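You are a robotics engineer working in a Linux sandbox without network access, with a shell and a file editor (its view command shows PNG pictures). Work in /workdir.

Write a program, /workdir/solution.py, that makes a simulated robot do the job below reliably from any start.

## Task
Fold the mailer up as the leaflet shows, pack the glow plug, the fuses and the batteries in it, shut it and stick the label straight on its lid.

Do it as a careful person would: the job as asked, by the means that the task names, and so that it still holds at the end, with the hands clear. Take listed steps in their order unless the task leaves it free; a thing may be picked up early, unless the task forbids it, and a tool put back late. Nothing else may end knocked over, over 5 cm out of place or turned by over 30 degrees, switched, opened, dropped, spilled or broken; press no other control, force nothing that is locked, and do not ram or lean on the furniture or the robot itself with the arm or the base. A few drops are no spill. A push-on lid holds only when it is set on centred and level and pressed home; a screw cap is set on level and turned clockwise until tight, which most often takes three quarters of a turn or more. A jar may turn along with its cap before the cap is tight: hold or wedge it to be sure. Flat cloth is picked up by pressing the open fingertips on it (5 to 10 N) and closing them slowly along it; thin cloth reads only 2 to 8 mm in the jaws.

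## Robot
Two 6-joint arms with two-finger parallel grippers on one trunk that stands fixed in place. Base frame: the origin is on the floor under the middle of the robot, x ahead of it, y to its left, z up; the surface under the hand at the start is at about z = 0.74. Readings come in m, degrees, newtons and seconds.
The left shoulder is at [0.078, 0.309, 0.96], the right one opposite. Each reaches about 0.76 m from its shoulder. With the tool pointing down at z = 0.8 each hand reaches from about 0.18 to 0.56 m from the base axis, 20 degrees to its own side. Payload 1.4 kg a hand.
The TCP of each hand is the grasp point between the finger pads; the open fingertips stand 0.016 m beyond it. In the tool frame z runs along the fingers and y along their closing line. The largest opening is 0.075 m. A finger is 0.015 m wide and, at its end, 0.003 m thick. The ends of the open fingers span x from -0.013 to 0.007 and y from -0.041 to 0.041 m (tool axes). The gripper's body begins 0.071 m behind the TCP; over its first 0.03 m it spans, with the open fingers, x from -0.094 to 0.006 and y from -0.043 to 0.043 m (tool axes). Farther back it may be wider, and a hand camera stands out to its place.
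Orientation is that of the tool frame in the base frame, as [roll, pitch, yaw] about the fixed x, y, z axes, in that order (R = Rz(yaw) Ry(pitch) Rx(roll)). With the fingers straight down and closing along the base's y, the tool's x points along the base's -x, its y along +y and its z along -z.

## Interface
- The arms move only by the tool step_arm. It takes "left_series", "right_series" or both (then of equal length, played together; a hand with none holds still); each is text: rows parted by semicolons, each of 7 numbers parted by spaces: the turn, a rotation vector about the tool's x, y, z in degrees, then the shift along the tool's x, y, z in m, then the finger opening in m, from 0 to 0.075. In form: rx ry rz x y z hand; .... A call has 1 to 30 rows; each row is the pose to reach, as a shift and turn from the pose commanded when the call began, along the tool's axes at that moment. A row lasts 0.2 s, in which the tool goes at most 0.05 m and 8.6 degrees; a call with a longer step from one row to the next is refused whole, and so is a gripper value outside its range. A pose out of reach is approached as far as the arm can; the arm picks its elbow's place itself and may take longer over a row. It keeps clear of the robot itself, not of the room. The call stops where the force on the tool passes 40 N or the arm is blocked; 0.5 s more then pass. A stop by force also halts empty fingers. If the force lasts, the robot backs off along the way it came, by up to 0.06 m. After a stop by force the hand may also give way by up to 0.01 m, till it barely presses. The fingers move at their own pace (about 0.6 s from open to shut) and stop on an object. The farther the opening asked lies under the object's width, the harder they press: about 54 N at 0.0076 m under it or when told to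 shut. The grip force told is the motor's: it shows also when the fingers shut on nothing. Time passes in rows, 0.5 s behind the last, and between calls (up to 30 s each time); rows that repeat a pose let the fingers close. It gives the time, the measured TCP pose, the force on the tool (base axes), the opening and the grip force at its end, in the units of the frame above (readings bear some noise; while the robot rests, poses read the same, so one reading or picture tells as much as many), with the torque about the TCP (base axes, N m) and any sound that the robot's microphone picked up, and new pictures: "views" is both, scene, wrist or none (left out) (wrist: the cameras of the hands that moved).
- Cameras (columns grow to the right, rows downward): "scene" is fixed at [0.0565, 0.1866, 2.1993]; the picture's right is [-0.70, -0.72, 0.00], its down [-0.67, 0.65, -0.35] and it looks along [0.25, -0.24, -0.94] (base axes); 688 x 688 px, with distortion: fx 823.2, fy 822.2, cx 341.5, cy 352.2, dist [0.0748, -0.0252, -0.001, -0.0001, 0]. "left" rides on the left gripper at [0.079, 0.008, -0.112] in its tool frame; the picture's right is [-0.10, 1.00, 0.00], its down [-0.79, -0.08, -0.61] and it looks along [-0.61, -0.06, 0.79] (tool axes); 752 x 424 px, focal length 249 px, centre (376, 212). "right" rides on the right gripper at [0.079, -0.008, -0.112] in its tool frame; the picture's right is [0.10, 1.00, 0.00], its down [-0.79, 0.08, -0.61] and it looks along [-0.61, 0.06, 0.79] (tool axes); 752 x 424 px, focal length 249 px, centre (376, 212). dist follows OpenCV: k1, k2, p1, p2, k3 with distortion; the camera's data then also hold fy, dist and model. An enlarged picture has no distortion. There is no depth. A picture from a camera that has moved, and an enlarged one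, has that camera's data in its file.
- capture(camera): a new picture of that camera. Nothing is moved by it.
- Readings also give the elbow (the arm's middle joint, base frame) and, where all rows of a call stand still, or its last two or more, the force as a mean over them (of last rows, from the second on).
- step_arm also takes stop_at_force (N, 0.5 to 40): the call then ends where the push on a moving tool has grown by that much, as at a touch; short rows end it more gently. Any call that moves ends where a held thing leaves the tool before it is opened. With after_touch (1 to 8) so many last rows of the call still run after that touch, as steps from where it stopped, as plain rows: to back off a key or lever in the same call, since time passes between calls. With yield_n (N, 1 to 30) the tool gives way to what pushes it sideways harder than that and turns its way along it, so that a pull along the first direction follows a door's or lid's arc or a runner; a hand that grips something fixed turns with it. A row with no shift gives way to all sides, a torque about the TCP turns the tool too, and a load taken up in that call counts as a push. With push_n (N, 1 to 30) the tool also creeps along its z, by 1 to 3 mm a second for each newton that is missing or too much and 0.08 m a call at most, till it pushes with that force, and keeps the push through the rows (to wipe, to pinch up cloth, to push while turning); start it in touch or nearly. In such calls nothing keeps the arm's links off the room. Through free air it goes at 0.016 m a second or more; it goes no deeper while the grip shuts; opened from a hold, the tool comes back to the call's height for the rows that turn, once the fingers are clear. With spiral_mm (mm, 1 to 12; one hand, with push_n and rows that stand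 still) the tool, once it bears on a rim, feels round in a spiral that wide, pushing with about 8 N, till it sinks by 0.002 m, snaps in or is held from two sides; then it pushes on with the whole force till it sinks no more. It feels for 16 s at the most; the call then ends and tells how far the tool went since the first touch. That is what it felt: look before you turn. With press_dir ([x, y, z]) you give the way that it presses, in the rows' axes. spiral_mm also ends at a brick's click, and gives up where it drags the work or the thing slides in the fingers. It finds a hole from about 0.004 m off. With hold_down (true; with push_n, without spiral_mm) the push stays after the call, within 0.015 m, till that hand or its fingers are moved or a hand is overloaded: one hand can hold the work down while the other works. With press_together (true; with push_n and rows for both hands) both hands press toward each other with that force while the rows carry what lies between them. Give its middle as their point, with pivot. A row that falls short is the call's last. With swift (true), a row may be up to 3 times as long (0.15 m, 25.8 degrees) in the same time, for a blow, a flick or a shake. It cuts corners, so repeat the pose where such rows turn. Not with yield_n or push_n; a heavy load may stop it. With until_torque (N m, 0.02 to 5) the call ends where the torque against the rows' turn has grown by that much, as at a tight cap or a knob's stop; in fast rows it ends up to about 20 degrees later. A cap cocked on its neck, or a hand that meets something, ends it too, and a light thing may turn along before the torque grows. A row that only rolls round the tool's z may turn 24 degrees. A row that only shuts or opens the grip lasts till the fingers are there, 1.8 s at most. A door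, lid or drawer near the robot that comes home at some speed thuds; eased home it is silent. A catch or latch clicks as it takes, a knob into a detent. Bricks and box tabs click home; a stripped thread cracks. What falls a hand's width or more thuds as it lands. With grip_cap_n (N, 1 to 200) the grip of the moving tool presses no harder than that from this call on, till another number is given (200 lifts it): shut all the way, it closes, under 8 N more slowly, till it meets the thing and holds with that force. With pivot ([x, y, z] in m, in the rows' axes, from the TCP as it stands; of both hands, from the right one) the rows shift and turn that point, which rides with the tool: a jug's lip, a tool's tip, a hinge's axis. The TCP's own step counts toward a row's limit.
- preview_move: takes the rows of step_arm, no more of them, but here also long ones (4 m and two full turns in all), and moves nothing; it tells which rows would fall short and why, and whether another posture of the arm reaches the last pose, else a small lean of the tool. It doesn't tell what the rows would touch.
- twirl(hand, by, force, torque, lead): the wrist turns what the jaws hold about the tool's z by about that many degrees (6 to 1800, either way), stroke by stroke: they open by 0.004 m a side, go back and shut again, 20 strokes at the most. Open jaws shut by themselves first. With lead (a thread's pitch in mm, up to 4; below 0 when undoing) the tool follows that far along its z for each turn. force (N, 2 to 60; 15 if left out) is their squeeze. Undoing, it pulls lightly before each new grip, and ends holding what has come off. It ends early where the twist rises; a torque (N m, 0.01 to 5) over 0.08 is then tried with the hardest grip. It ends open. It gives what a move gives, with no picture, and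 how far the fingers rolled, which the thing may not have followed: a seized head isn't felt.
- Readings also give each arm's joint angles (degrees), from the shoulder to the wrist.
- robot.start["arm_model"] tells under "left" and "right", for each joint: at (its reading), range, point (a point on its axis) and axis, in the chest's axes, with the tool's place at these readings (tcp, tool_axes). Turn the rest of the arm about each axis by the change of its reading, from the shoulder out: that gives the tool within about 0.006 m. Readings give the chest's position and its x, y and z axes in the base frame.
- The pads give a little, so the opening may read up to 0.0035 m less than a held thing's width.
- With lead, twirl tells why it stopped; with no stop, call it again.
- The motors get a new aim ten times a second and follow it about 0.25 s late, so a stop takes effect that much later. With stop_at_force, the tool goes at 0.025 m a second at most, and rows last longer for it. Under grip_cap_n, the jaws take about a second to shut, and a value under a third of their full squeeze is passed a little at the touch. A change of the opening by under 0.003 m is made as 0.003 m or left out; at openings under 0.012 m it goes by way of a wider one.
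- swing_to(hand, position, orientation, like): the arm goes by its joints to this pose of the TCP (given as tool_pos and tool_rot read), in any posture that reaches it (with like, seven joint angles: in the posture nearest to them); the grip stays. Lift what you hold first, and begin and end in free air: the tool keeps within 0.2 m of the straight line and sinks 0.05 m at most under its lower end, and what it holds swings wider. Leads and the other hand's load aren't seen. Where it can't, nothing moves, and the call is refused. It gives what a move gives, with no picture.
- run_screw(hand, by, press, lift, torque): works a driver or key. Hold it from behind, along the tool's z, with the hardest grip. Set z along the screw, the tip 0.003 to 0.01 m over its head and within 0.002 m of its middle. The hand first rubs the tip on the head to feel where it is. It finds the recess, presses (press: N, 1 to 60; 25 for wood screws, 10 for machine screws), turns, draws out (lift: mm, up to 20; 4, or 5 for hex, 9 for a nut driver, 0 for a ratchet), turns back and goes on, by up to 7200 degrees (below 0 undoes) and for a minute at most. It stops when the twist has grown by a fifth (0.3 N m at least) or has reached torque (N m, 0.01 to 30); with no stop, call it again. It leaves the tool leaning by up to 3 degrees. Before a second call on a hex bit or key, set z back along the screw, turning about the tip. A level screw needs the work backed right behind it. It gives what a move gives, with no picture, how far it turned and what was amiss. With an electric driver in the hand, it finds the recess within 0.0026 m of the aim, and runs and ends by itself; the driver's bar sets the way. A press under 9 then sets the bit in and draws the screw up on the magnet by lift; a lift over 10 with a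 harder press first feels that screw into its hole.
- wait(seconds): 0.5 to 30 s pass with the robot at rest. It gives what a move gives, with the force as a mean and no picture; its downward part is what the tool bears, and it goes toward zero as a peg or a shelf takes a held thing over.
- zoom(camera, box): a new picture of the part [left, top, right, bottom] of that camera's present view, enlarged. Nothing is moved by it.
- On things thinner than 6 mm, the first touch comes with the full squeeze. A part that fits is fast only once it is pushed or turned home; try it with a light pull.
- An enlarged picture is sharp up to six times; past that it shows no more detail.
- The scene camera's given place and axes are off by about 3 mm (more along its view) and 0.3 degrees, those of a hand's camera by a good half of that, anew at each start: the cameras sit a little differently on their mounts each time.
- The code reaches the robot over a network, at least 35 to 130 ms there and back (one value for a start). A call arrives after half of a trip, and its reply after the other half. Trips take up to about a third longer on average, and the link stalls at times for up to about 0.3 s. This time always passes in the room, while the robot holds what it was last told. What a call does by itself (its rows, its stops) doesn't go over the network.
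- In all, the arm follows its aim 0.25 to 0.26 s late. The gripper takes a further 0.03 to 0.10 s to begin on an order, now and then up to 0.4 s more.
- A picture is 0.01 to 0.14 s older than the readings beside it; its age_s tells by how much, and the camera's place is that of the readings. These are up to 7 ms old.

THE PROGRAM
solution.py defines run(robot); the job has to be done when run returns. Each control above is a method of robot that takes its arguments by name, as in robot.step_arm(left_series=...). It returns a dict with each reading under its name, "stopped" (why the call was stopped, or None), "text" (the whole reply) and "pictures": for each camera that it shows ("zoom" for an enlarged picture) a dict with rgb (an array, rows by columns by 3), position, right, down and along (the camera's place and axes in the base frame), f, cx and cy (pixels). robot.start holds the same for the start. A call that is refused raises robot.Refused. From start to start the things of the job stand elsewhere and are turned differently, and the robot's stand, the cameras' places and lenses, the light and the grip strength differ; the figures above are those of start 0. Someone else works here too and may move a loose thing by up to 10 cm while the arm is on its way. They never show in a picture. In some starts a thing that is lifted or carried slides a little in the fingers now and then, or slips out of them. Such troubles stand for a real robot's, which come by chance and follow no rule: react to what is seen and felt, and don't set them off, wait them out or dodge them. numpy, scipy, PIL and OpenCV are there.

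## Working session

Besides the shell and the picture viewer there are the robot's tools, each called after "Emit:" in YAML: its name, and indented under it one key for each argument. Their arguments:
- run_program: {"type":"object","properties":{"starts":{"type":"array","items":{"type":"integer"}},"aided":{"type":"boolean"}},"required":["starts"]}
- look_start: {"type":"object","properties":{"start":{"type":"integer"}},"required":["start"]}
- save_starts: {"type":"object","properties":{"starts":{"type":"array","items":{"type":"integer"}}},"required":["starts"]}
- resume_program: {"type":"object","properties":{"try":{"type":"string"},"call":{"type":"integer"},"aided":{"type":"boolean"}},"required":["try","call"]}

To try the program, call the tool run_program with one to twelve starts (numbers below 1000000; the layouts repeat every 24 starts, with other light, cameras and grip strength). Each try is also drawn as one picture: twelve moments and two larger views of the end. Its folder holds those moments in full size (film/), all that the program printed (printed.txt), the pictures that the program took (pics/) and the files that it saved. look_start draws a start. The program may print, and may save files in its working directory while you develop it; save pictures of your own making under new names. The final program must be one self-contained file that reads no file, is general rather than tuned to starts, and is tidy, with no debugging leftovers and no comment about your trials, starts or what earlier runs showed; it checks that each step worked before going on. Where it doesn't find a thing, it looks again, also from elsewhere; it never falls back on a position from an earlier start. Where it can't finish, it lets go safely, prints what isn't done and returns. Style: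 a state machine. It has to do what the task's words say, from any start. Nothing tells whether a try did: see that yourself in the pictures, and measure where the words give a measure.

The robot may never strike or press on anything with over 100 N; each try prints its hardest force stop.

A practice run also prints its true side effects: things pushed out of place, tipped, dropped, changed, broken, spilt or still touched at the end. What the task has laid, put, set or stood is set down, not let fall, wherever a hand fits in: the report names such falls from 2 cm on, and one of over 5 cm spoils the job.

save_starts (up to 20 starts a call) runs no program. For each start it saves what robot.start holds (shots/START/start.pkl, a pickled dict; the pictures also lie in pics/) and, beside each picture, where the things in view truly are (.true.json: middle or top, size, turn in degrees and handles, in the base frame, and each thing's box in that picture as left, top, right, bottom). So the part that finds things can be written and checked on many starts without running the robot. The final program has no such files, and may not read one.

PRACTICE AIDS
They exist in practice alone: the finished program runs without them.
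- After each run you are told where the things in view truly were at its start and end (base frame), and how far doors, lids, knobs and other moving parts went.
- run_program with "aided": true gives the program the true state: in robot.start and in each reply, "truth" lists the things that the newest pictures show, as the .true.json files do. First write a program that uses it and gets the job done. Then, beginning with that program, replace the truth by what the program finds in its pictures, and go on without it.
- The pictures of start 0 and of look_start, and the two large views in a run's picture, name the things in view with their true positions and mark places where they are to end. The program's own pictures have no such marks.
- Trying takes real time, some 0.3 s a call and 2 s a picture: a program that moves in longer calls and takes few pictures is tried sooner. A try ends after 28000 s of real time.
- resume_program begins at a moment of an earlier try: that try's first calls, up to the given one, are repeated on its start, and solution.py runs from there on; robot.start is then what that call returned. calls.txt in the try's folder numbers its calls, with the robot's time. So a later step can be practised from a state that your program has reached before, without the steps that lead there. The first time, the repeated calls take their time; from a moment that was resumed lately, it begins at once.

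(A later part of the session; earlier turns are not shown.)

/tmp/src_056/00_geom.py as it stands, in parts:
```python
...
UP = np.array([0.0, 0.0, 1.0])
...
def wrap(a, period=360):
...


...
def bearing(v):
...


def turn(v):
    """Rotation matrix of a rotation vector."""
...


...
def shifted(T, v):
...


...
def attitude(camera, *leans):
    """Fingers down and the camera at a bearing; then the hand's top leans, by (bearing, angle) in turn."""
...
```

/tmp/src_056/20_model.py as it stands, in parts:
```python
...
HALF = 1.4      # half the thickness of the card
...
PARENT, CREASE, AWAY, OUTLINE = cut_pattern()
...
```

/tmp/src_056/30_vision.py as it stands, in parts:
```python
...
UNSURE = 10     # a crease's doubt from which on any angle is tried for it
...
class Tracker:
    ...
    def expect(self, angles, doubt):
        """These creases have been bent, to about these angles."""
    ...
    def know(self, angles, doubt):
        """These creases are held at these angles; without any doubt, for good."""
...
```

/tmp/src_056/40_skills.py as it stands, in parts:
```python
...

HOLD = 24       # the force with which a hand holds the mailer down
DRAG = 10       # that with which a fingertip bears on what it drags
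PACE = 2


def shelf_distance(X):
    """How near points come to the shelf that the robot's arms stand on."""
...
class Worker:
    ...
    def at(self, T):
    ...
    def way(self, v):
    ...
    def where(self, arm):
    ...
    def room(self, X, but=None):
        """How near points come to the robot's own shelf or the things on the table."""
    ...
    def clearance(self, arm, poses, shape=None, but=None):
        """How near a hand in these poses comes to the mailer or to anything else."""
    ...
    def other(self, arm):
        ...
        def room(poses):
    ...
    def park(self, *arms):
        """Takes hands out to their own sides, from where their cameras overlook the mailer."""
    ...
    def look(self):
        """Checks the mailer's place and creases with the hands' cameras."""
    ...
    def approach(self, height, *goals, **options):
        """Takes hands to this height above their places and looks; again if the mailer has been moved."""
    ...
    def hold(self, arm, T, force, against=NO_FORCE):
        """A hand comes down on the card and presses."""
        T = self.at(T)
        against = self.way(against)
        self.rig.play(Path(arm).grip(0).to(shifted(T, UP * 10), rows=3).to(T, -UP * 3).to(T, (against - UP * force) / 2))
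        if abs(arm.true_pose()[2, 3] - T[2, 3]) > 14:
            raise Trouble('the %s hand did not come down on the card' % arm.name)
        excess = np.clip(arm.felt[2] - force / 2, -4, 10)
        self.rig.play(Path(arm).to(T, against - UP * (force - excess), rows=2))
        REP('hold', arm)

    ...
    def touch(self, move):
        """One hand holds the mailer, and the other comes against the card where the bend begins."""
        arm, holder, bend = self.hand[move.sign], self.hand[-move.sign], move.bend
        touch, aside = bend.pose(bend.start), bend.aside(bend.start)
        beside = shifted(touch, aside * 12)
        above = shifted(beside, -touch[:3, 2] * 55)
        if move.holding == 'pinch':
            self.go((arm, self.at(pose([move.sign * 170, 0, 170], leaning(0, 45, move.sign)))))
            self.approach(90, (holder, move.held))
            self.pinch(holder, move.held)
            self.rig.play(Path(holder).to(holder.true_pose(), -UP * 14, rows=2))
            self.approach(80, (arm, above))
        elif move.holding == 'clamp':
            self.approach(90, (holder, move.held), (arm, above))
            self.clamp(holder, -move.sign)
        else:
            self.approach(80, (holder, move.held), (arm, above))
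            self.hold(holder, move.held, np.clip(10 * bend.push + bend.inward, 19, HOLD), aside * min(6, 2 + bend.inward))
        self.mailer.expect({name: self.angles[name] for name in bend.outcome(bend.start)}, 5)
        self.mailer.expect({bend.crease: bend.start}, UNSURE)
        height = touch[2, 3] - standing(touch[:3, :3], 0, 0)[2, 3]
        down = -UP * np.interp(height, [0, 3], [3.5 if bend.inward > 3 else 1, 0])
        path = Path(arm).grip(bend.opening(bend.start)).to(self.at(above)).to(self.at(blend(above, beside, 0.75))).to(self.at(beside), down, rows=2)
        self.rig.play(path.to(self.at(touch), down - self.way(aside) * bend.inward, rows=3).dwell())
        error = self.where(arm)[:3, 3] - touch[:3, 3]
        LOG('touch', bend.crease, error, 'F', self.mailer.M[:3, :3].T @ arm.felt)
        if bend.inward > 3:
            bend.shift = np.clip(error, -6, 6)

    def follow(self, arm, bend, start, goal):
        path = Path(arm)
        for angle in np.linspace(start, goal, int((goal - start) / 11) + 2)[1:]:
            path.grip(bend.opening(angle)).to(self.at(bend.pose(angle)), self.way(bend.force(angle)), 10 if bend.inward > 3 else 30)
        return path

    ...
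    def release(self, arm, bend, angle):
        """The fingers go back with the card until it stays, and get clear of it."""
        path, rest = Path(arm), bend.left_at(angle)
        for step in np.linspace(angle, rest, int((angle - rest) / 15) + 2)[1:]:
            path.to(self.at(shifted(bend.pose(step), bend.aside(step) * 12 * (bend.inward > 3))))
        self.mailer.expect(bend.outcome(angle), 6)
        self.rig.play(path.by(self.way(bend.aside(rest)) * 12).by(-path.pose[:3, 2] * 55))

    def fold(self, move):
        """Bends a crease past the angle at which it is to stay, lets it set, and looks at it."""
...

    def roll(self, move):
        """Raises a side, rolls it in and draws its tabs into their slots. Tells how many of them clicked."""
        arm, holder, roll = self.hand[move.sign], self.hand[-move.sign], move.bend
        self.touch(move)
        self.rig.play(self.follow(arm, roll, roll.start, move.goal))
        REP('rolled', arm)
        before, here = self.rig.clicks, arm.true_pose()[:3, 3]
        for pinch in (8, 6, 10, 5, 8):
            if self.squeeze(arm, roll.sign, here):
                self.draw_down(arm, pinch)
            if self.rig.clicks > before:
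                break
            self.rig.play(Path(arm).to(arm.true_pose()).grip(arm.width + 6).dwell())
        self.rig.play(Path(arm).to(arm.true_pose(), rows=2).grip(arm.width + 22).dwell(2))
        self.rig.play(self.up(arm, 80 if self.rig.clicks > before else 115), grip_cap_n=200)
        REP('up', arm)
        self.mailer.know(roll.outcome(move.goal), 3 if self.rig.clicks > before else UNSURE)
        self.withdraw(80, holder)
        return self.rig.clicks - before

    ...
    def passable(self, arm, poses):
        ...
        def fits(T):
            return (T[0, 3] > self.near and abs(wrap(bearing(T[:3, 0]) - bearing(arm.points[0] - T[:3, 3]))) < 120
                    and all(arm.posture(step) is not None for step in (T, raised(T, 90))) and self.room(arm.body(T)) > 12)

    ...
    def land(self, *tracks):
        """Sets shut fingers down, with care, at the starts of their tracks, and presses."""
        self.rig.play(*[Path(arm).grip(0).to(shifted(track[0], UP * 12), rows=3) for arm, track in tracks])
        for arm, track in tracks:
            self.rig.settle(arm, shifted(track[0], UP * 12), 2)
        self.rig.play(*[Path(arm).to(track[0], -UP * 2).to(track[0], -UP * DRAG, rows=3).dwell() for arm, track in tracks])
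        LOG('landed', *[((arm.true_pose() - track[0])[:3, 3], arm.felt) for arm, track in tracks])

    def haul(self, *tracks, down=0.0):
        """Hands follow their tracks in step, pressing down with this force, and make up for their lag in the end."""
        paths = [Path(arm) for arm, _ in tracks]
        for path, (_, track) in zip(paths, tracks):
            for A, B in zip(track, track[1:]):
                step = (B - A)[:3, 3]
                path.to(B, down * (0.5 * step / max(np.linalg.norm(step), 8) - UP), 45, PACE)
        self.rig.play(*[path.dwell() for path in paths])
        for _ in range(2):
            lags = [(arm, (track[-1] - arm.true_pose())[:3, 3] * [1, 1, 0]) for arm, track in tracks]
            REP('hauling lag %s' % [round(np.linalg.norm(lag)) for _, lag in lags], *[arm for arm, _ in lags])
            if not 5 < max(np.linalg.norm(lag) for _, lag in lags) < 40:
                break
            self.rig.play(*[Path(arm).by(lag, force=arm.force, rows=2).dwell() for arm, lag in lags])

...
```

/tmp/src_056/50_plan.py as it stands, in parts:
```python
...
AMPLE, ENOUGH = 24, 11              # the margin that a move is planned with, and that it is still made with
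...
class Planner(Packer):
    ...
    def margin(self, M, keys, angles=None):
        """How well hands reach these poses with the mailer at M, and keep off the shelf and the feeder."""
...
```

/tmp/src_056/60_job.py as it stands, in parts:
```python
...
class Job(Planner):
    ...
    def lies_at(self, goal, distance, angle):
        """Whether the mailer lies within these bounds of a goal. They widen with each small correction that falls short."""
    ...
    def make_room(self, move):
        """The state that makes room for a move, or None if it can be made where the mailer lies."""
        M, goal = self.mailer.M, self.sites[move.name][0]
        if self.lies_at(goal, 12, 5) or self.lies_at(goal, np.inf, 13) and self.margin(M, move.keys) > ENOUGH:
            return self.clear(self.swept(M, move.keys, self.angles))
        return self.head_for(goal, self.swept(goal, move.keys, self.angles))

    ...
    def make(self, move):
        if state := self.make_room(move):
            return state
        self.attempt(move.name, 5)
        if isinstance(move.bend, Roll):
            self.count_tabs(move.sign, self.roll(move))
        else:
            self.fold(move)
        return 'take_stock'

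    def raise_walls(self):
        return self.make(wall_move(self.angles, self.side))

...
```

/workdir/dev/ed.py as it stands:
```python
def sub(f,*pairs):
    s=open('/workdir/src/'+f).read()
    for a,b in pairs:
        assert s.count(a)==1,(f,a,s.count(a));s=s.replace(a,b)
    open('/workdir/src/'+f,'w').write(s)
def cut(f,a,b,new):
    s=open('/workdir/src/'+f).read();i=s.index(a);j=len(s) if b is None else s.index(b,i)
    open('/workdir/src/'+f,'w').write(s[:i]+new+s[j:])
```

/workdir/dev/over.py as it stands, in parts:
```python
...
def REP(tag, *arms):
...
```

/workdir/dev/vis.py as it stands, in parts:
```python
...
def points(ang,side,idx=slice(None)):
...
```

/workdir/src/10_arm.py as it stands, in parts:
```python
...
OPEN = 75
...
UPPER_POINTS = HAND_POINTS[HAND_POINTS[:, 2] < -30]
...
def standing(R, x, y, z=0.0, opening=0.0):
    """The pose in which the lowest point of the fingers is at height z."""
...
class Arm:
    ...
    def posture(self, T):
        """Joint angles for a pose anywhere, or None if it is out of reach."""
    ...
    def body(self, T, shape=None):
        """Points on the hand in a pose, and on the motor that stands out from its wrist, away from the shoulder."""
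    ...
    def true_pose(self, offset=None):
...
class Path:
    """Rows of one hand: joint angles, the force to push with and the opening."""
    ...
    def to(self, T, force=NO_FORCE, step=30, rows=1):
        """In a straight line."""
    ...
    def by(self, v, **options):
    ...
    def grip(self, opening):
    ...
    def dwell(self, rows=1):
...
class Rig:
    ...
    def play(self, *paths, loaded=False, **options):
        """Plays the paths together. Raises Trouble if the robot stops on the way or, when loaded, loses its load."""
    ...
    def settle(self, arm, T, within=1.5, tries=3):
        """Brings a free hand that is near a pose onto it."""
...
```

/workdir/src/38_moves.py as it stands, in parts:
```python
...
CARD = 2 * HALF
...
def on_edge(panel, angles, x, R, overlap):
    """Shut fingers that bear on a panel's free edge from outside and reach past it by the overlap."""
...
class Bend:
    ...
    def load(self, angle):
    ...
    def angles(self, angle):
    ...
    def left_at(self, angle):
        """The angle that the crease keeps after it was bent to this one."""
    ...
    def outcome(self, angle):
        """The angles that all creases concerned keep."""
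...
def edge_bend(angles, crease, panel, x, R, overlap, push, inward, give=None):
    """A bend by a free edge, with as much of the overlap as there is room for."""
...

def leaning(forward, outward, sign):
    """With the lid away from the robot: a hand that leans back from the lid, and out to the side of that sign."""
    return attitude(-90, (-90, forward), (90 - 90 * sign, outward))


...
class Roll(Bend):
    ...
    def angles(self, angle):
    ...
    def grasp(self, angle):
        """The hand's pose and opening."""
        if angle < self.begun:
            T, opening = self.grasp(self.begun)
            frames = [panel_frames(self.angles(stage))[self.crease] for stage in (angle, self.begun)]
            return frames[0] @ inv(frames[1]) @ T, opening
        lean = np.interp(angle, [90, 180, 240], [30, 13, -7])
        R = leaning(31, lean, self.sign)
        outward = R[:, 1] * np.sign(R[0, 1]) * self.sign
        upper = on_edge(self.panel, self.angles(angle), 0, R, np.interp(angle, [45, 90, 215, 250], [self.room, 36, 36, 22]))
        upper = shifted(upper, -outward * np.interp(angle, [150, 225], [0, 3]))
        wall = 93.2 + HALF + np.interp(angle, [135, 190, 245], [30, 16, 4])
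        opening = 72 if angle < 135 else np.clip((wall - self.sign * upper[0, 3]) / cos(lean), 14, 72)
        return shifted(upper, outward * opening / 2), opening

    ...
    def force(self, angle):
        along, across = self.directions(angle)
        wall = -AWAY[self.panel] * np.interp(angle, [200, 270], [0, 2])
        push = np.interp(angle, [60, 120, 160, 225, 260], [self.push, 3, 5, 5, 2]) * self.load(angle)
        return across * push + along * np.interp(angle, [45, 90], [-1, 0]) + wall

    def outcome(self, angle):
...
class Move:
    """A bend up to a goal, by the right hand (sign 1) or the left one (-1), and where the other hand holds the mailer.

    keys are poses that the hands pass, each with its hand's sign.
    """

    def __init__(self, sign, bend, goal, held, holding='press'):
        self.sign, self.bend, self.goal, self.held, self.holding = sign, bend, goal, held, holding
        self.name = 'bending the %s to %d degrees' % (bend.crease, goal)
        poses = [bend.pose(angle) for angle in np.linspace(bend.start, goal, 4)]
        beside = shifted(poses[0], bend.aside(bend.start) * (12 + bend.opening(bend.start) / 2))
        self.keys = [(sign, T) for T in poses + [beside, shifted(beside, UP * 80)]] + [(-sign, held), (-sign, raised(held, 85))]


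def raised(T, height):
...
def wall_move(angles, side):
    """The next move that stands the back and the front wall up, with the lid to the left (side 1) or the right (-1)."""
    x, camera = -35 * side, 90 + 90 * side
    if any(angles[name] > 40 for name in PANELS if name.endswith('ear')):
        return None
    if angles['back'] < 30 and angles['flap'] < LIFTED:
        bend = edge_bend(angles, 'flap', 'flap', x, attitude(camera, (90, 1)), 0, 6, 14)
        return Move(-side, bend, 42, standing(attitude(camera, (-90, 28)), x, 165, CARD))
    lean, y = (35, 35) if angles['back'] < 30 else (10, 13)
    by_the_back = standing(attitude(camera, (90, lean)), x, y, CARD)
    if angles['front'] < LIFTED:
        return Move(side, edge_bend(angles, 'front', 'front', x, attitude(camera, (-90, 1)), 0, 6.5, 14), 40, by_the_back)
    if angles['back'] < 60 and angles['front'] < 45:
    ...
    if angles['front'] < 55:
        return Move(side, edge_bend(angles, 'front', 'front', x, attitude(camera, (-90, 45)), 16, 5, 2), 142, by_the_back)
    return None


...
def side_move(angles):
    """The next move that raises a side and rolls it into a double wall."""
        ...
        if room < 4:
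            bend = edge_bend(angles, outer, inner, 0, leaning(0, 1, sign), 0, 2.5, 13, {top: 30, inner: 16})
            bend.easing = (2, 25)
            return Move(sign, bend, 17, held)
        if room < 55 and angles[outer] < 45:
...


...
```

```bash
cd /workdir; sed -n 1,135p src/45_goods.py; grep -h "would meet" -B2 -A1 runs/056_start{26,32,59}/log.txt | cut -c1-230 | head -24
```

```text
# ---------------------------------------------------------------- handling the cartons and the label

GENTLE = 12     # the grip on a carton
OVERVIEW = pose([0, -25, 95], attitude(180, (180, 12), (-90, 16)))
VIEWPOINTS = [(330, 330, 180), (450, 220, 170), (430, 430, 200), (330, 120, 160), (300, 440, 130)]


def peeling(style):
    """The poses, in the label's frame, from which a hand looks at it twice, in which it takes it, and that peel it off."""
    camera, lean, tilt = style
    G = pose([0, -29, 0], attitude(camera, (0, lean), (-90, tilt)))
    looks = [shifted(G, UP * up - G[:3, 2] * back) for back, up in ((60, 25), (35, 5))]
    return looks + [shifted(G, v) for v in ([0, 0, 0], [0, 0, 15], [0, -8, 35], [0, -33, 60], [0, -53, 90])]


def laying(style):
    """The poses that lay the label on the lid, far end first."""
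    return [pose([10, 44 - 71 * cos(slope), LID + 1 + 71 * sin(slope)], attitude(style[0], (0, style[1]), (-90, tilt)))
            for slope, tilt in ((49, 45), (35, 48), (20, 50), (4, 52))]


def on_label(x, y):
    return standing(attitude(180, (180, 50)), x, y, LID)


BESIDE_LABEL = standing(leaning(25, 30, 1), 70, 0, LID)


class Packer(Worker):
    """Handles the cartons, with the left hand, and the label, with the right one. Their poses are in the base frame."""

    def __init__(self, robot):
        super().__init__(robot)
        self.load = None        # the carton in the left hand, and the pose in which it was taken

    def spot(self, thing, picture):
        """Notes where a picture just taken shows a thing, and tells whether it does."""
        C = self.mailer.camera(picture)
        T = thing.sight(picture, C)
        LOG('  spot', thing.name, picture.camera, None if T is None else (T[:3, 3], round(bearing(T[:3, 0]))))
        if T is None or not (180 < T[0, 3] < 850 and abs(T[1, 3]) < 680) or picture.camera != 'scene' and gap(C, T)[0] > 600:
            return False
        thing.T = T @ flat_pose(0, 0, 180) if thing is not self.label and thing.T is not None and T[:3, 0] @ thing.T[:3, 0] < 0 else T
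        return True

    def find(self, *things):
        """Seeks things from one viewpoint after another."""
        missing = list(things)
        for viewpoint in [None] + VIEWPOINTS:
            arms = [arm for arm in self.hand.values() if any((thing is self.label) == (arm is self.right) for thing in missing)]
            for arm in arms if viewpoint else []:
                x, y, camera = viewpoint
                self.go((arm, pose([x, y * arm.side, 230], attitude(camera * arm.side, (180, 30)))), height=120)
            for camera in ['scene'] + [arm.name for arm in arms]:
                picture = self.rig.picture(camera)
                missing = [thing for thing in missing if not self.spot(thing, picture)]
                if not missing:
                    return
        raise Trouble('the %s cannot be found' % missing[0].name)

    def close_in(self, arm, thing, T, opening, height=100):
        """Takes a hand to a pose near a thing and looks at it from there. Tells whether it lies where it was thought to."""
        before = thing.T
        self.go((arm, T), height=height)
        self.rig.play(Path(arm).grip(opening).dwell(3 if opening else 1))
        if not self.spot(thing, self.rig.picture(arm.name)):
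            self.rig.play(self.up(arm, height))
            self.find(thing)
            return False
        return gap(before, thing.T)[0] < 35 and gap(before, thing.T)[1] < 15

    def dragging(self, carton, way):
        """The poses in which shut fingers can drag a carton along a way, or None."""
        arm = self.left
        home = bearing(arm.points[0] - way[0][:3, 3])
        for lean in (15, 0, 30, 42, 54):
            for camera in (0, 50, -50, 95, -95):
                R = attitude(home + camera, (home, lean))
                poses = [standing(R, *T[:2, 3], carton.size[2]) for T in way]
                keys = [raised(poses[0], 80), *poses[::3], poses[-1], raised(poses[-1], 80)]
                if all(arm.posture(T) is not None for T in keys) and self.clearance(arm, keys, UPPER_POINTS, carton) > 14:
                    return poses
        return None

    def drag(self, carton, poses):
        """Slides a carton over the table with a fingertip that passes these poses."""
        arm, before = self.left, carton.T
        if not self.close_in(arm, carton, raised(poses[0], 75), 0):
            return
        poses = [shifted(T, (carton.T - before)[:3, 3] * [1, 1, 0]) for T in poses]
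        self.land((arm, poses))
        start = arm.true_pose()
        self.haul((arm, poses), down=DRAG)
        carton.T = shifted(carton.T, (arm.true_pose() - start)[:3, 3] * [1, 1, 0])
        LOG('dragged', carton.T[:3, 3], arm.true_pose()[2, 3])
        self.lift_off(arm)
        if not self.spot(carton, self.rig.picture(arm.name)):
            self.find(carton)

    def carton_grasp(self, carton, T):
        """The best grasp, in its own frame, on a carton that has this pose; or None if there is none."""
        arm, found = self.left, []
        fingers = np.vstack([finger_points(carton.size[1] + 22)[::3], HAND_POINTS])
        for lean in carton.leans:
            for camera in (0, 180):
                G = standing(attitude(camera, (camera, lean)), 0, 0, 4 - carton.height)
                poses = [shifted(T @ G, UP * z) for z in (0, 40, 90)]
                if all(arm.posture(step) is not None for step in poses):
                    found.append((min(self.clearance(arm, poses, fingers, carton), 14), -len(found), G))
        return max(found)[2] if found and max(found)[0] > 6 else None

    def pick(self, carton, G):
        arm, width = self.left, carton.size[1]
        if not self.close_in(arm, carton, shifted(carton.T @ G, UP * 70), width + 24):
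            return
        T = carton.T @ G
        for z in (22, 0):
            self.rig.play(Path(arm).to(shifted(T, UP * z), rows=3))
            self.rig.settle(arm, shifted(T, UP * z), 2)
        self.rig.play(Path(arm).grip(0).dwell(6), grip_cap_n=GENTLE)
        LOG('gripped', carton.name, arm.width, apply(inv(carton.T), arm.true_pose()[:3, 3]))
        if abs(arm.width - width + 1) > 5:
            raise Trouble('the %s was missed' % carton.name)
        arm.shape = np.vstack([HAND_POINTS, apply(inv(G), carton.corners)])
        self.load, carton.T = (carton, T), None

    def unload(self, T):
        """Lowers the carton in the hand the last of the way to a pose, and opens the fingers."""
        arm, (carton, _) = self.left, self.load
        self.rig.play(Path(arm).to(T, step=8).by(NO_FORCE, force=-UP * 1.5).dwell(), loaded=True)
        REP('set', arm)
        self.rig.play(Path(arm).to(arm.true_pose()).grip(carton.size[1] + 7).dwell(2))
        self.load, arm.shape = None, HAND_POINTS
 40.5 tracks ('left', array([  0., -84.]), array([435.1,  60.4]), array([391.5,  68.3]), 5, 147, 22) ('right', array([  0., 248.]), array([ 318.4, -250.5]), array([ 391.5, -263.7]), 5, -169, 22)
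 45.4   see6 lr ok 716/29 d-0,-2,-0
 53.8 TEXT right hand OOR: row 4 (row 4: the arm would meet the robot's body; short by 0.009 m and 2.0 degrees) rows 5 in 1.5
 54.7 landed (array([-3.8,  1.5,  0.8]), array([-1. , -0.3, 15.2])) (array([-3.4, -1.8,  0.3]), array([-1.6,  0.2, 11.7]))
--
  3.3 drag glow plug [305.4 308. ] [310. 456.] [476]
  8.5   spot glow plug left (array([303.4, 317.6,  11. ]), -7)
 12.0 TEXT left hand OOR: row 3 (row 3: the arm would meet the robot's body; short by 0.006 m and 1.0 degrees) rows 5 in 1.3
 12.8 TEXT left hand OOR: row 1 (row 1: the arm would meet the robot's body; short by 0.006 m and 1.0 degrees) rows 2 in 0.8
 13.6 landed (array([-0.5,  0.4,  1.1]), array([-0.9, -1.3, 12.5]))
--
 98.8 TEXT stops so far: 1
 98.8 landed (array([-7.2,  2.5, -5.2]), array([-2.4,  0.9, 16.3])) (array([-2.7,  0.4,  3. ]), array([-0.5, -0.3, 24.3]))
101.1 TEXT left hand OOR: row 8 (row 8: the arm would meet the robot's body; short by 0.015 m and 1.0 degrees) rows 10 in 2.3
101.1 TEXT stops so far: 1
101.9 TEXT left hand OOR: row 1 (row 1: the arm would meet the robot's body; short by 0.013 m and 1.0 degrees) rows 2 in 0.8
101.9 TEXT stops so far: 1
--
299.3    stroke 127/125 off 9 push 5.1 out 0.3 r [-43.6 -30.9  38.5] aim [-35.  -32.   39.9] F [-3.9 -5.   3.2] | fr=128 ba=73 @423,16,-4 t0
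299.3    !hands 3 row 0/2
300.1 TEXT right hand OOR: row 1 (row 1: the arm would meet the other arm; short by 0.004 m and 0.0 degrees) rows 2 in 0.8
300.1 TEXT stops so far: 1
```

```bash
cd /workdir; python3 - <<'E'
import sys; sys.path.insert(0,'dev')
from ed import *
sub('38_moves.py',
# prise and pad lift
("def leaning(forward, outward, sign):",'''class Prise(Bend):
    """Lifts a flat panel with one hand: one finger bears on the card behind the crease, and the other grips the edge."""

    def __init__(self, angles, panel, x, camera):
        super().__init__(angles, panel, panel, None, 0)
        away = AWAY[panel]
        edge = away * (OUTLINE[panel] @ away[:2]).max() + [x, 0, HALF]
        self.first = pose(edge + away * (5 - OPEN / 2), attitude(camera, (bearing(away), 2.2)))
        self.pivot = edge + away * (3.5 - OPEN) + UP * HALF

    def pose(self, angle):
        R = turn(np.cross(AWAY[self.panel], UP) * (angle - self.start) / 1.1)
        return pose(self.pivot - R @ self.pivot, R) @ self.first

    def opening(self, angle):
        return OPEN


class Lift(Bend):
    """Lifts a flat side: the pad of an open finger bears on its edge from outside, and rises."""

    def __init__(self, angles, side):
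        super().__init__(angles, side + ' outer', side + ' inner', None, 2.5, 9.5, {side + ' top': 30, side + ' inner': 16})
        self.easing, self.sign = (2, 25), AWAY[self.panel][0]

    def pose(self, angle):
        T = on_edge(self.panel, self.angles(angle), 0, leaning(0, 7, self.sign), 0)
        return shifted(T, self.shift - T[:3, 1] * np.sign(T[0, 1]) * self.sign * (3 + self.opening(angle) / 2))

    def opening(self, angle):
        return 44


def leaning(forward, outward, sign):'''),
("""    keys are poses that the hands pass, each with its hand's sign.
    \"\"\"

    def __init__(self, sign, bend, goal, held, holding='press'):""","""    keys are poses that the hands pass, each with its hand's sign.
    \"\"\"

    def __init__(self, sign, bend, goal, held=None, holding='press'):"""),
("""shifted(beside, UP * 80)]] + [(-sign, held), (-sign, raised(held, 85))]""",
"""shifted(beside, UP * 80)]]
        self.keys += [] if held is None else [(-sign, held), (-sign, raised(held, 85))]"""),
("""        bend = edge_bend(angles, 'flap', 'flap', x, attitude(camera, (90, 1)), 0, 6, 14)
        return Move(-side, bend, 42, standing(attitude(camera, (-90, 28)), x, 165, CARD))
""","""        return Move(-side, Prise(angles, 'flap', x, camera), 42)
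"""),
("""    lean, y = (35, 35) if angles['back'] < 30 else (10, 13)
    by_the_back = standing(attitude(camera, (90, lean)), x, y, CARD)
""",""),
("""Move(side, edge_bend(angles, 'front', 'front', x, attitude(camera, (-90, 1)), 0, 6.5, 14), 40, by_the_back)""","Move(side, Prise(angles, 'front', x, camera), 42)"),
("""        return Move(side, edge_bend(angles, 'front', 'front', x, attitude(camera, (-90, 45)), 16, 5, 2), 142, by_the_back)""",
"""        lean, y = (35, 35) if angles['back'] < 30 else (10, 13)
        bend = edge_bend(angles, 'front', 'front', x, attitude(camera, (-90, 45)), 16, 5, 2)
        return Move(side, bend, 142, standing(attitude(camera, (90, lean)), x, y, CARD))"""),
("""            bend = edge_bend(angles, outer, inner, 0, leaning(0, 1, sign), 0, 2.5, 13, {top: 30, inner: 16})
            bend.easing = (2, 25)
            return Move(sign, bend, 17, held)""","""            return Move(sign, Lift(angles, side), 17, held)"""),
("np.interp(angle, [45, 90, 215, 250], [self.room, 36, 36, 22]))","np.interp(angle, [45, 90, 220, 250], [self.room, 36, 36, 10]))"),
("""        push = np.interp(angle, [60, 120, 160, 225, 260], [self.push, 3, 5, 5, 2]) * self.load(angle)
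        return across * push + along * np.interp(angle, [45, 90], [-1, 0]) + wall""",
"""        push = np.interp(angle, [60, 120, 160, 220, 240], [self.push, 3, 5.5, 5.5, 1]) * self.load(angle)
        return across * push + along * np.interp(angle, [45, 90, 220, 240], [-1, 0, 0, 2]) + wall"""),
)
sub('40_skills.py',
("PACE = 2\n",""),("- UP), 45, PACE)","- UP), 45, rows=2)"),
("""        self.rig.play(Path(arm).grip(0).to(shifted(T, UP * 10), rows=3).to(T, -UP * 3).to(T, (against - UP * force) / 2))""",
"""        path = Path(arm).grip(0).to(shifted(T, UP * 12), rows=3).dwell().to(T, -UP * 2, rows=2).dwell()
        self.rig.play(path.to(T, (against - UP * force) / 2, rows=2))"""),
("""            self.hold(holder, move.held, np.clip(10 * bend.push + bend.inward, 19, HOLD), aside * min(6, 2 + bend.inward))""",
"""            self.hold(holder, move.held, np.clip(4.5 * bend.push, 19, HOLD), aside * min(6, 2 + bend.inward))"""),
("HOLD = 24 ","HOLD = 22 "),
("""        beside = shifted(touch, aside * 12)
        above""","""        beside = shifted(touch, aside * (9 if isinstance(bend, Lift) else 12))
        above"""),
("standing(touch[:3, :3], 0, 0)[2, 3]","standing(touch[:3, :3], 0, 0, 0, bend.opening(bend.start))[2, 3]"),
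("[3.5 if bend.inward > 3 else 1, 0]","[3.5 if isinstance(bend, Lift) else 1, 0]"),
("""        if bend.inward > 3:
            bend.shift""","""        if isinstance(bend, Lift):
            bend.shift"""),
("10 if bend.inward > 3 else 30","10 if isinstance(bend, Lift) else 30"),
("12 * (bend.inward > 3)","12 * isinstance(bend, Lift)"),
("    def roll(self, move):",'''    def prise(self, move):
        """Presses on the card, draws the other finger in to a flat panel's edge, and tips the hand back."""
        arm, bend = self.hand[move.sign], move.bend
        self.park(self.other(arm))
        self.approach(50, (arm, bend.first))
        T = self.at(bend.first)
        self.rig.play(Path(arm).grip(OPEN).to(shifted(T, UP * 8), rows=3))
        self.rig.settle(arm, shifted(T, UP * 8))
        self.rig.play(Path(arm).to(T, -UP * 2, rows=2).to(T, -UP * 20, rows=3).dwell())
        self.rig.play(Path(arm).grip(OPEN - 13).dwell(3), grip_cap_n=30)
        REP('prise', arm)
        shift = arm.true_pose()[:3, 3] - T[:3, 3] + self.way(AWAY[bend.panel]) * (OPEN - arm.width) / 2
        rest = bend.left_at(move.goal)
        path = Path(arm).grip(OPEN - 17).dwell()
        for angle in np.linspace(bend.start, move.goal, 8)[1:]:
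            path.to(self.prised(bend, angle, arm.width, shift), -UP * np.interp(angle, [10, 30], [20, 12]))
        self.rig.play(path.dwell(2), grip_cap_n=15)
        REP('prised', arm)
        self.mailer.expect({bend.crease: rest}, UNSURE)
        path = Path(arm).to(self.prised(bend, rest, arm.width, shift), -UP * 4)
        self.rig.play(path.grip(OPEN).dwell(2).by(self.way(AWAY[bend.panel]) * 4).by(UP * 60), grip_cap_n=200)
        self.look()

    def prised(self, bend, angle, width, shift):
        T = self.at(bend.pose(angle))
        return shifted(T, shift - T[:3, 1] * np.sign(T[:3, 1] @ self.way(AWAY[bend.panel])) * (OPEN - width) / 2)

    def roll(self, move):'''),
("""        self.rig.play(self.follow(arm, roll, roll.start, move.goal))
""","""        self.rig.play(self.follow(arm, roll, roll.start, 220).dwell(2))
        REP('curled', arm)
        self.rig.play(self.follow(arm, roll, 220, move.goal).dwell())
"""),
("""        before, here = self.rig.clicks, arm.true_pose()[:3, 3]
""","""        before, here = self.rig.clicks, arm.true_pose()[:3, 3]
        here[2] = min(here[2], 20)
"""),
("""        self.mailer.know(roll.outcome(move.goal), 3 if self.rig.clicks > before else UNSURE)
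""","""        self.mailer.know(roll.outcome(move.goal), 3)
        if self.rig.clicks == before:
            self.mailer.expect({name: 75 for name in (roll.crease, roll.top, roll.panel)}, UNSURE)
"""),
("""            return (T[0, 3] > self.near and abs(wrap(bearing(T[:3, 0]) - bearing(arm.points[0] - T[:3, 3]))) < 120
                    and all(arm.posture(step) is not None for step in (T, raised(T, 90))) and self.room(arm.body(T)) > 12)""",
"""            home, X = arm.points[0] - T[:3, 3], arm.body(T, UPPER_POINTS)
            return (T[0, 3] > self.near and abs(wrap(bearing(T[:3, 0]) - bearing(home))) < 120 and np.linalg.norm(home[:2]) < 575
                    and X[:, 2].min() > 15 and shelf_distance(X) > 30 and self.room(arm.body(T)) > 12
                    and all(arm.posture(step) is not None for step in (T, raised(T, 90))))"""),
("""        self.rig.play(*[Path(arm).to(track[0], -UP * 2).to(track[0], -UP * DRAG, rows=3).dwell() for arm, track in tracks])""",
"""        self.rig.play(*[Path(arm).to(track[0], -UP * 2, rows=2).to(track[0], -UP * DRAG, rows=3).dwell() for arm, track in tracks])"""),
)
sub('45_goods.py',
("""                if all(arm.posture(T) is not None for T in keys) and self.clearance(arm, keys, UPPER_POINTS, carton) > 14:
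""","""                if (all(arm.posture(T) is not None and shelf_distance(arm.body(T)) > 30 for T in keys)
                        and self.clearance(arm, keys, UPPER_POINTS, carton) > 14):
"""))
sub('60_job.py',
("""        if self.lies_at(goal, 12, 5) or self.lies_at(goal, np.inf, 13) and self.margin(M, move.keys) > ENOUGH:""",
"""        if self.lies_at(goal, np.inf, 13) and self.margin(M, move.keys) > (0 if self.lies_at(goal, 12, 5) else ENOUGH):"""),
("""        else:
            self.fold(move)
        return 'take_stock'

    def raise_walls""","""        elif isinstance(move.bend, Prise):
            self.prise(move)
        else:
            self.fold(move)
        return 'take_stock'

    def raise_walls"""))
E
sed -n '/^class Tracker/,$p' src/30_vision.py
```

```text
class Tracker:
    """A Kalman filter on the arms' joint offsets, the cameras' mounts and the mailer's place; and its creases."""

    OFFSETS = {'left': slice(0, 6), 'right': slice(9, 15)}
    MOUNTS = {'left': slice(6, 9), 'right': slice(15, 18)}
    SCENE, PLACE = slice(18, 24), slice(24, 27)
    MEANS = {'left': slice(27, 33), 'right': slice(33, 39)}     # about these the offsets vary with the posture
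    VARIATION = 0.9
    UNMODELLED = np.array([1.0, 1.0, 1.0, 0.25, 0.25, 0.25])
    SURPRISE = np.diag(([1.0] * 6 + [0] * 3) * 2 + [0] * 6 + [6, 6, 2] + [0] * 12) ** 2

    def __init__(self, rig):
        self.rig = rig
        self.x = np.zeros(39)
        self.P = np.diag(([0] * 6 + [1.2] * 3) * 2 + [3, 3, 5, 0.3, 0.3, 0.3, 100, 100, 30] + [1.2, 1.2, 1.5, 2, 2, 2] * 2) ** 2
        for name in HANDS:
            self.drift(name, 0)
        self.angles = {name: 0.0 for name in PANELS[1:]}
        self.doubt = {name: 0.0 for name in PANELS[1:]}
        self.fixed = set()      # the creases that are locked
        self.postures = {name: arm.angles for name, arm in rig.arms.items()}

    @property
    def M(self):
        return flat_pose(*self.x[self.PLACE])

    def place(self, x, y, yaw, shift=10, twist=3):
        """The mailer is now about here."""
        self.x[self.PLACE] = x, y, yaw
        self.P[self.PLACE, :] = self.P[:, self.PLACE] = 0
        self.disturb(shift, twist)

    def follow(self, spot, place, twist):
        """A spot of the mailer has been taken to this place, and the mailer turned by this much."""
        yaw = self.x[self.PLACE][2] + twist
        self.place(*(place - turn(UP * yaw) @ spot)[:2], yaw)

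    def disturb(self, shift, twist):
        self.P[self.PLACE, self.PLACE] += np.diag([shift, shift, twist]) ** 2

    def drift(self, name, kept):
        """An arm has moved: its offsets keep only this share of their difference from their means."""
        joints, F = self.OFFSETS[name], np.eye(len(self.x))
        F[joints, joints], F[joints, self.MEANS[name]] = np.eye(6) * kept, np.eye(6) * (1 - kept)
        self.x, self.P = F @ self.x, F @ self.P @ F.T
        self.P[joints, joints] += np.eye(6) * (1 - kept ** 2) * self.VARIATION ** 2

    def camera(self, picture, x=None):
        """The true pose of the camera that has just taken this picture."""
        x = self.x if x is None else x
        if picture.camera == 'scene':
            error = x[self.SCENE]
            return picture.pose @ pose(error[:3], turn(error[3:]))
        arm = self.rig.arms[picture.camera]
        mount = inv(arm.forward(arm.angles)) @ picture.pose
        return arm.true_pose(x[self.OFFSETS[arm.name]]) @ mount @ pose(x[self.MOUNTS[arm.name]])

    def search(self, picture, middle, span, twist):
        """The place (x, y, yaw) within these bounds at which the mailer's shape covers the most card."""
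        C = self.camera(picture)
        frames = panel_frames(self.angles)
        X, R = edge_places(self.angles, slice(None, None, 5), np.zeros(len(EDGE_PANEL[::5])))
        out = np.einsum('nij,nj->ni', R, EDGE_OUT[::5])
        bare = card_met(frames, apply(inv(self.M), C[:3, 3]), X + 12 * out)[1] < 0
        points = np.vstack([X - 12 * out, (X + 12 * out)[bare]])
        weights = np.r_[np.ones(len(X)), -np.ones(bare.sum())]
        card = np.where(picture.is_card(), 1, -0.4).astype(np.float32)

        def best(middle, span, twist, step):
            blur = 0.4 * step * picture.focal[0] / np.linalg.norm(C[:3, 3] - [*middle[:2], 0])
            layer = cv2.copyMakeBorder(cv2.GaussianBlur(card, (0, 0), blur), 1, 1, 1, 1, cv2.BORDER_CONSTANT, 0)
            steps = np.arange(-span, span + 1, step)
            places = np.array([(middle[0] + x, middle[1] + y, 0) for x in steps for y in steps])
            found = []
            for yaw in middle[2] + np.arange(-twist, twist + 1, step / 2):
                U = picture.pixels(places[:, None] + points @ turn(UP * yaw).T, C)
                U = np.clip(U + 1.5, 0, picture.size + 1).astype(int)
                scores = layer[U[..., 1], U[..., 0]] @ weights
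                found.append((scores.max(), *places[scores.argmax(), :2], yaw))
            return sorted(found, reverse=True)

        return max(best(rough[1:], 18, 9, 6)[0] for rough in best(middle, span, twist, 20)[:5])[1:]

    def expect(self, angles, doubt):
        """These creases have been bent, to about these angles."""
        for name in set(angles) - self.fixed:
            self.angles[name], self.doubt[name] = angles[name], max(doubt, self.doubt[name])

    def know(self, angles, doubt):
        """These creases are held at these angles; without any doubt, for good."""
        self.angles.update(angles)
        self.doubt.update(dict.fromkeys(angles, doubt))
        self.fixed.update(angles if doubt == 0 else ())

    def fit(self, pictures):
        """The best fit of the mailer to pictures, near where it is thought to be, and the filter's state after it."""
        def relative(picture, x):
            return inv(flat_pose(*x[self.PLACE])) @ self.camera(picture, x)

        views = [View(picture, relative(picture, self.x)) for picture in pictures]
        J = slope(lambda x: np.concatenate([view.nudge_to(relative(view.picture, x)) for view in views]), self.x)
        loose = {name: max(doubt, 3) for name, doubt in self.doubt.items()
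                 if name not in self.fixed and (doubt > 1.5 or abs(self.angles[name]) > 8)}
        guesses = []
        for P, reaches, odds in ((self.P, [12], 15), (self.P + self.SURPRISE, [30, 20, 12], 0), (self.P + self.SURPRISE, [12], 0)):
            spread = J @ P @ J.T + np.diag(np.tile(self.UNMODELLED, len(views)) ** 2)
            fit = EdgeFit(views, spread, self.angles, loose, np.zeros(len(J)), reaches + [8, 5, 3, 3])
            guesses.append((fit.merit + odds, fit, P, spread))
        _, fit, P, spread = max(guesses, key=lambda guess: guess[0])
        for name in PANELS[1:]:
            if name in loose and (loose[name] >= UNSURE or name in fit.astray and fit.matched > fit.missed):
                for shape in shapes(name):
                    if max(abs(angle - fit.angles[crease]) for crease, angle in shape.items()) > 5:
                        loose.update({crease: max(6, loose.get(crease, 0)) for crease in shape})
                        other = EdgeFit(views, spread, {**fit.angles, **shape}, loose, fit.x[:fit.n], [8, 8, 5, 3, 3])
                        fit = other if other.merit > fit.merit + 8 and other.matched > fit.matched + 4 else fit
        gain = P @ J.T @ np.linalg.inv(spread)
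        return fit, self.x + gain @ fit.x[:fit.n], P - gain @ (spread - fit.covariance[:fit.n, :fit.n]) @ gain.T

    def observe(self, *pictures):
        """Fits the mailer to pictures just taken, seeks it if it is not where it was, and tells whether it was found."""
        for name in [picture.camera for picture in pictures if picture.camera in HANDS]:
            now = self.rig.arms[name].angles
            moved, self.postures[name] = abs(now - self.postures[name]), now
            self.drift(name, 1 / np.hypot(1, 0.11 + 0.014 * moved + 0.009 * moved.max()))
        known = self.x.copy(), self.P.copy()
        fit, x, P = self.fit(pictures)
        for camera in ('scene',) + HANDS:
            if fit.missed > 0.25 * fit.matched:
                self.place(*self.search(self.rig.picture(camera), known[0][self.PLACE], 120, 90), 8, 3)
                other = self.fit(pictures)
                fit, x, P = other if other[0].merit > fit.merit + 30 else (fit, x, P)
        self.last_fit = fit
        if fit.matched < 50 or fit.missed > 0.45 * fit.matched:
            self.x, self.P = known
            return False
        self.x, self.P = x, P
        self.angles.update(fit.angles)
        for (name, doubt), variance in zip(fit.loose.items(), fit.covariance.diagonal()[fit.n:]):
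            self.doubt[name] = min(doubt, 3 * variance ** 0.5 + 0.2 * doubt)
        for name, arm in self.rig.arms.items():
            change = self.x[self.OFFSETS[name]] - arm.offset
            arm.offset, arm.aim = arm.offset + change, arm.aim + change
        return True
```

```bash
cd /workdir; grep -n "def shapes" -A14 src/30_vision.py; grep -n "^UNSURE" src/*.py; python3 - <<'E'
import sys; sys.path.insert(0,'dev')
from ed import *
sub('38_moves.py',
("""        edge = away * (OUTLINE[panel] @ away[:2]).max() + [x, 0, HALF]
        self.first = pose(edge + away * (5 - OPEN / 2), attitude(camera, (bearing(away), 2.2)))
        self.pivot = edge + away * (3.5 - OPEN) + UP * HALF

    def pose(self, angle):
        R = turn(np.cross(AWAY[self.panel], UP) * (angle - self.start) / 1.1)
        return pose(self.pivot - R @ self.pivot, R) @ self.first
""","""        edge = away * (OUTLINE[panel] @ away[:2]).max() + [x, 0, HALF]
        self.first, self.width = pose(edge + away * (5 - OPEN / 2), attitude(camera, (bearing(away), 2.2))), OPEN

    def pose(self, angle):
        away = AWAY[self.panel]
        pivot = self.first[:3, 3] - away * (self.width / 2 + 1.5) + UP * HALF
        R = turn(np.cross(away, UP) * (angle - self.start) / 1.1)
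        return pose(pivot - R @ pivot, R) @ self.first
"""))
sub('40_skills.py',
("""        shift = arm.true_pose()[:3, 3] - T[:3, 3] + self.way(AWAY[bend.panel]) * (OPEN - arm.width) / 2
""","""        bend.first, bend.width = pose(self.where(arm)[:3, 3], bend.first[:3, :3]), arm.width
"""),
("self.prised(bend, angle, arm.width, shift)","self.at(bend.pose(angle))"),
("self.prised(bend, rest, arm.width, shift)","self.at(bend.pose(rest))"),
("""    def prised(self, bend, angle, width, shift):
        T = self.at(bend.pose(angle))
        return shifted(T, shift - T[:3, 1] * np.sign(T[:3, 1] @ self.way(AWAY[bend.panel])) * (OPEN - width) / 2)

""",""),
("{name: 75 for name in (roll.crease, roll.top, roll.panel)}","{roll.crease: 57, roll.top: 50, roll.panel: 62}"))
E
cat dev/dryall.sh dev/drysum.sh; python3 dev/mk.py x9.py; time dev/dryall.sh 0 2 8 11 >/dev/null 2>&1; dev/drysum.sh | cut -c1-220
```

```text
163:def shapes(name):
164-    """The angles that are worth trying for a crease, and for a side's three creases together."""
165-    side, _, part = name.partition(' ')
166-    if part == 'outer':
167-        return [{side + ' outer': outer, side + ' top': top, side + ' inner': inner} for outer, top, inner in
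168-                ((0, 14, 0), (18, 16, 4), (35, 20, 8), (52, 22, 10), (52, 38, 40), (52, 38, 68), (72, 45, 50), (90, 50, 50), (90, 88, 92))]
169-    return [] if part in ('top', 'inner') else [{name: angle} for angle in range(0, 111, 10)]
170-
171-
172-class Tracker:
173-    """A Kalman filter on the arms' joint offsets, the cameras' mounts and the mailer's place; and its creases."""
174-
175-    OFFSETS = {'left': slice(0, 6), 'right': slice(9, 15)}
176-    MOUNTS = {'left': slice(6, 9), 'right': slice(15, 18)}
177-    SCENE, PLACE = slice(18, 24), slice(24, 27)
src/30_vision.py:160:UNSURE = 10     # a crease's doubt from which on any angle is tried for it
#!/bin/bash
cd /workdir; export OMP_NUM_THREADS=1 OPENBLAS_NUM_THREADS=1
L=${@:-$(seq 0 23)}
echo $L | tr ' ' '\n' | xargs -P2 -n1 python3 dev/dry.py
#!/bin/bash
for n in ${@:-$(seq 0 23)}; do f=/tmp/dry/start$n/log.txt
echo "L$n t=$(tail -1 $f | cut -c1-6) drags=$(grep -c ' drag ' $f) moves=$(grep -c ' move \[' $f) hands=$(grep '!hands' $f | awk '{print $3}' | sort -n | head -3 | tr '\n' ,) shelf=$(grep '!shelf' $f | awk '{print $3}' | sort -n | head -2| tr '\n' ,) $(grep -e TROUBLE -e TRACE -e Stopped $f | cut -c1-200 | sort -k2 -u | head -3)"
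done
L0 t=645.2  drags=5 moves=9 hands=23, shelf= 
L1 t=611.0  drags=2 moves=8 hands=11,14,18, shelf= 
L2 t=615.2  drags=3 moves=7 hands=21, shelf= 
L3 t=562.0  drags=0 moves=7 hands=12,12,15, shelf= 
L4 t=578.8  drags=2 moves=6 hands= shelf= 
L5 t=584.6  drags=3 moves=7 hands=24, shelf= 
L6 t=591.6  drags=2 moves=8 hands=14,15,20, shelf= 
L7 t=587.0  drags=2 moves=7 hands=9,19,23, shelf= 
L8 t=620.4  drags=2 moves=10 hands=21,23, shelf=9,9, 
L9 t=584.6  drags=2 moves=7 hands=21,23, shelf= 
L10 t=579.0  drags=3 moves=5 hands=11,16,19, shelf= 
L11 t=598.4  drags=1 moves=8 hands=18, shelf= 
L12 t=578.2  drags=2 moves=6 hands= shelf= 
L13 t=613.8  drags=3 moves=9 hands=20,22, shelf= 
L14 t=599.0  drags=2 moves=8 hands= shelf= 
L15 t=569.4  drags=2 moves=6 hands= shelf= 
L16 t=578.4  drags=1 moves=7 hands= shelf= 
L17 t=553.6  drags=1 moves=6 hands= shelf= 
L18 t=588.2  drags=1 moves=9 hands=15, shelf= 
L19 t=545.2  drags=0 moves=6 hands= shelf= 
L20 t=574.2  drags=3 moves=5 hands= shelf= 
L21 t=551.2  drags=1 moves=6 hands=21, shelf= 
L22 t=628.8  drags=4 moves=9 hands=6, shelf= 
L23 t=588.6  drags=3 moves=6 hands=16, shelf= 
real	1m58.448s
user	3m41.680s
sys	0m1.118s
```

```bash
cd /workdir; python3 - <<'E'
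import sys; sys.path.insert(0,'dev')
from ed import *
sub('30_vision.py',("(52, 38, 68), (72, 45, 50), (90, 50, 50), (90, 88, 92))]","(55, 48, 62), (72, 45, 50), (90, 50, 50), (90, 84, 96))]"))
E
python3 dev/mk.py x9.py
```

```text
(no output)
```

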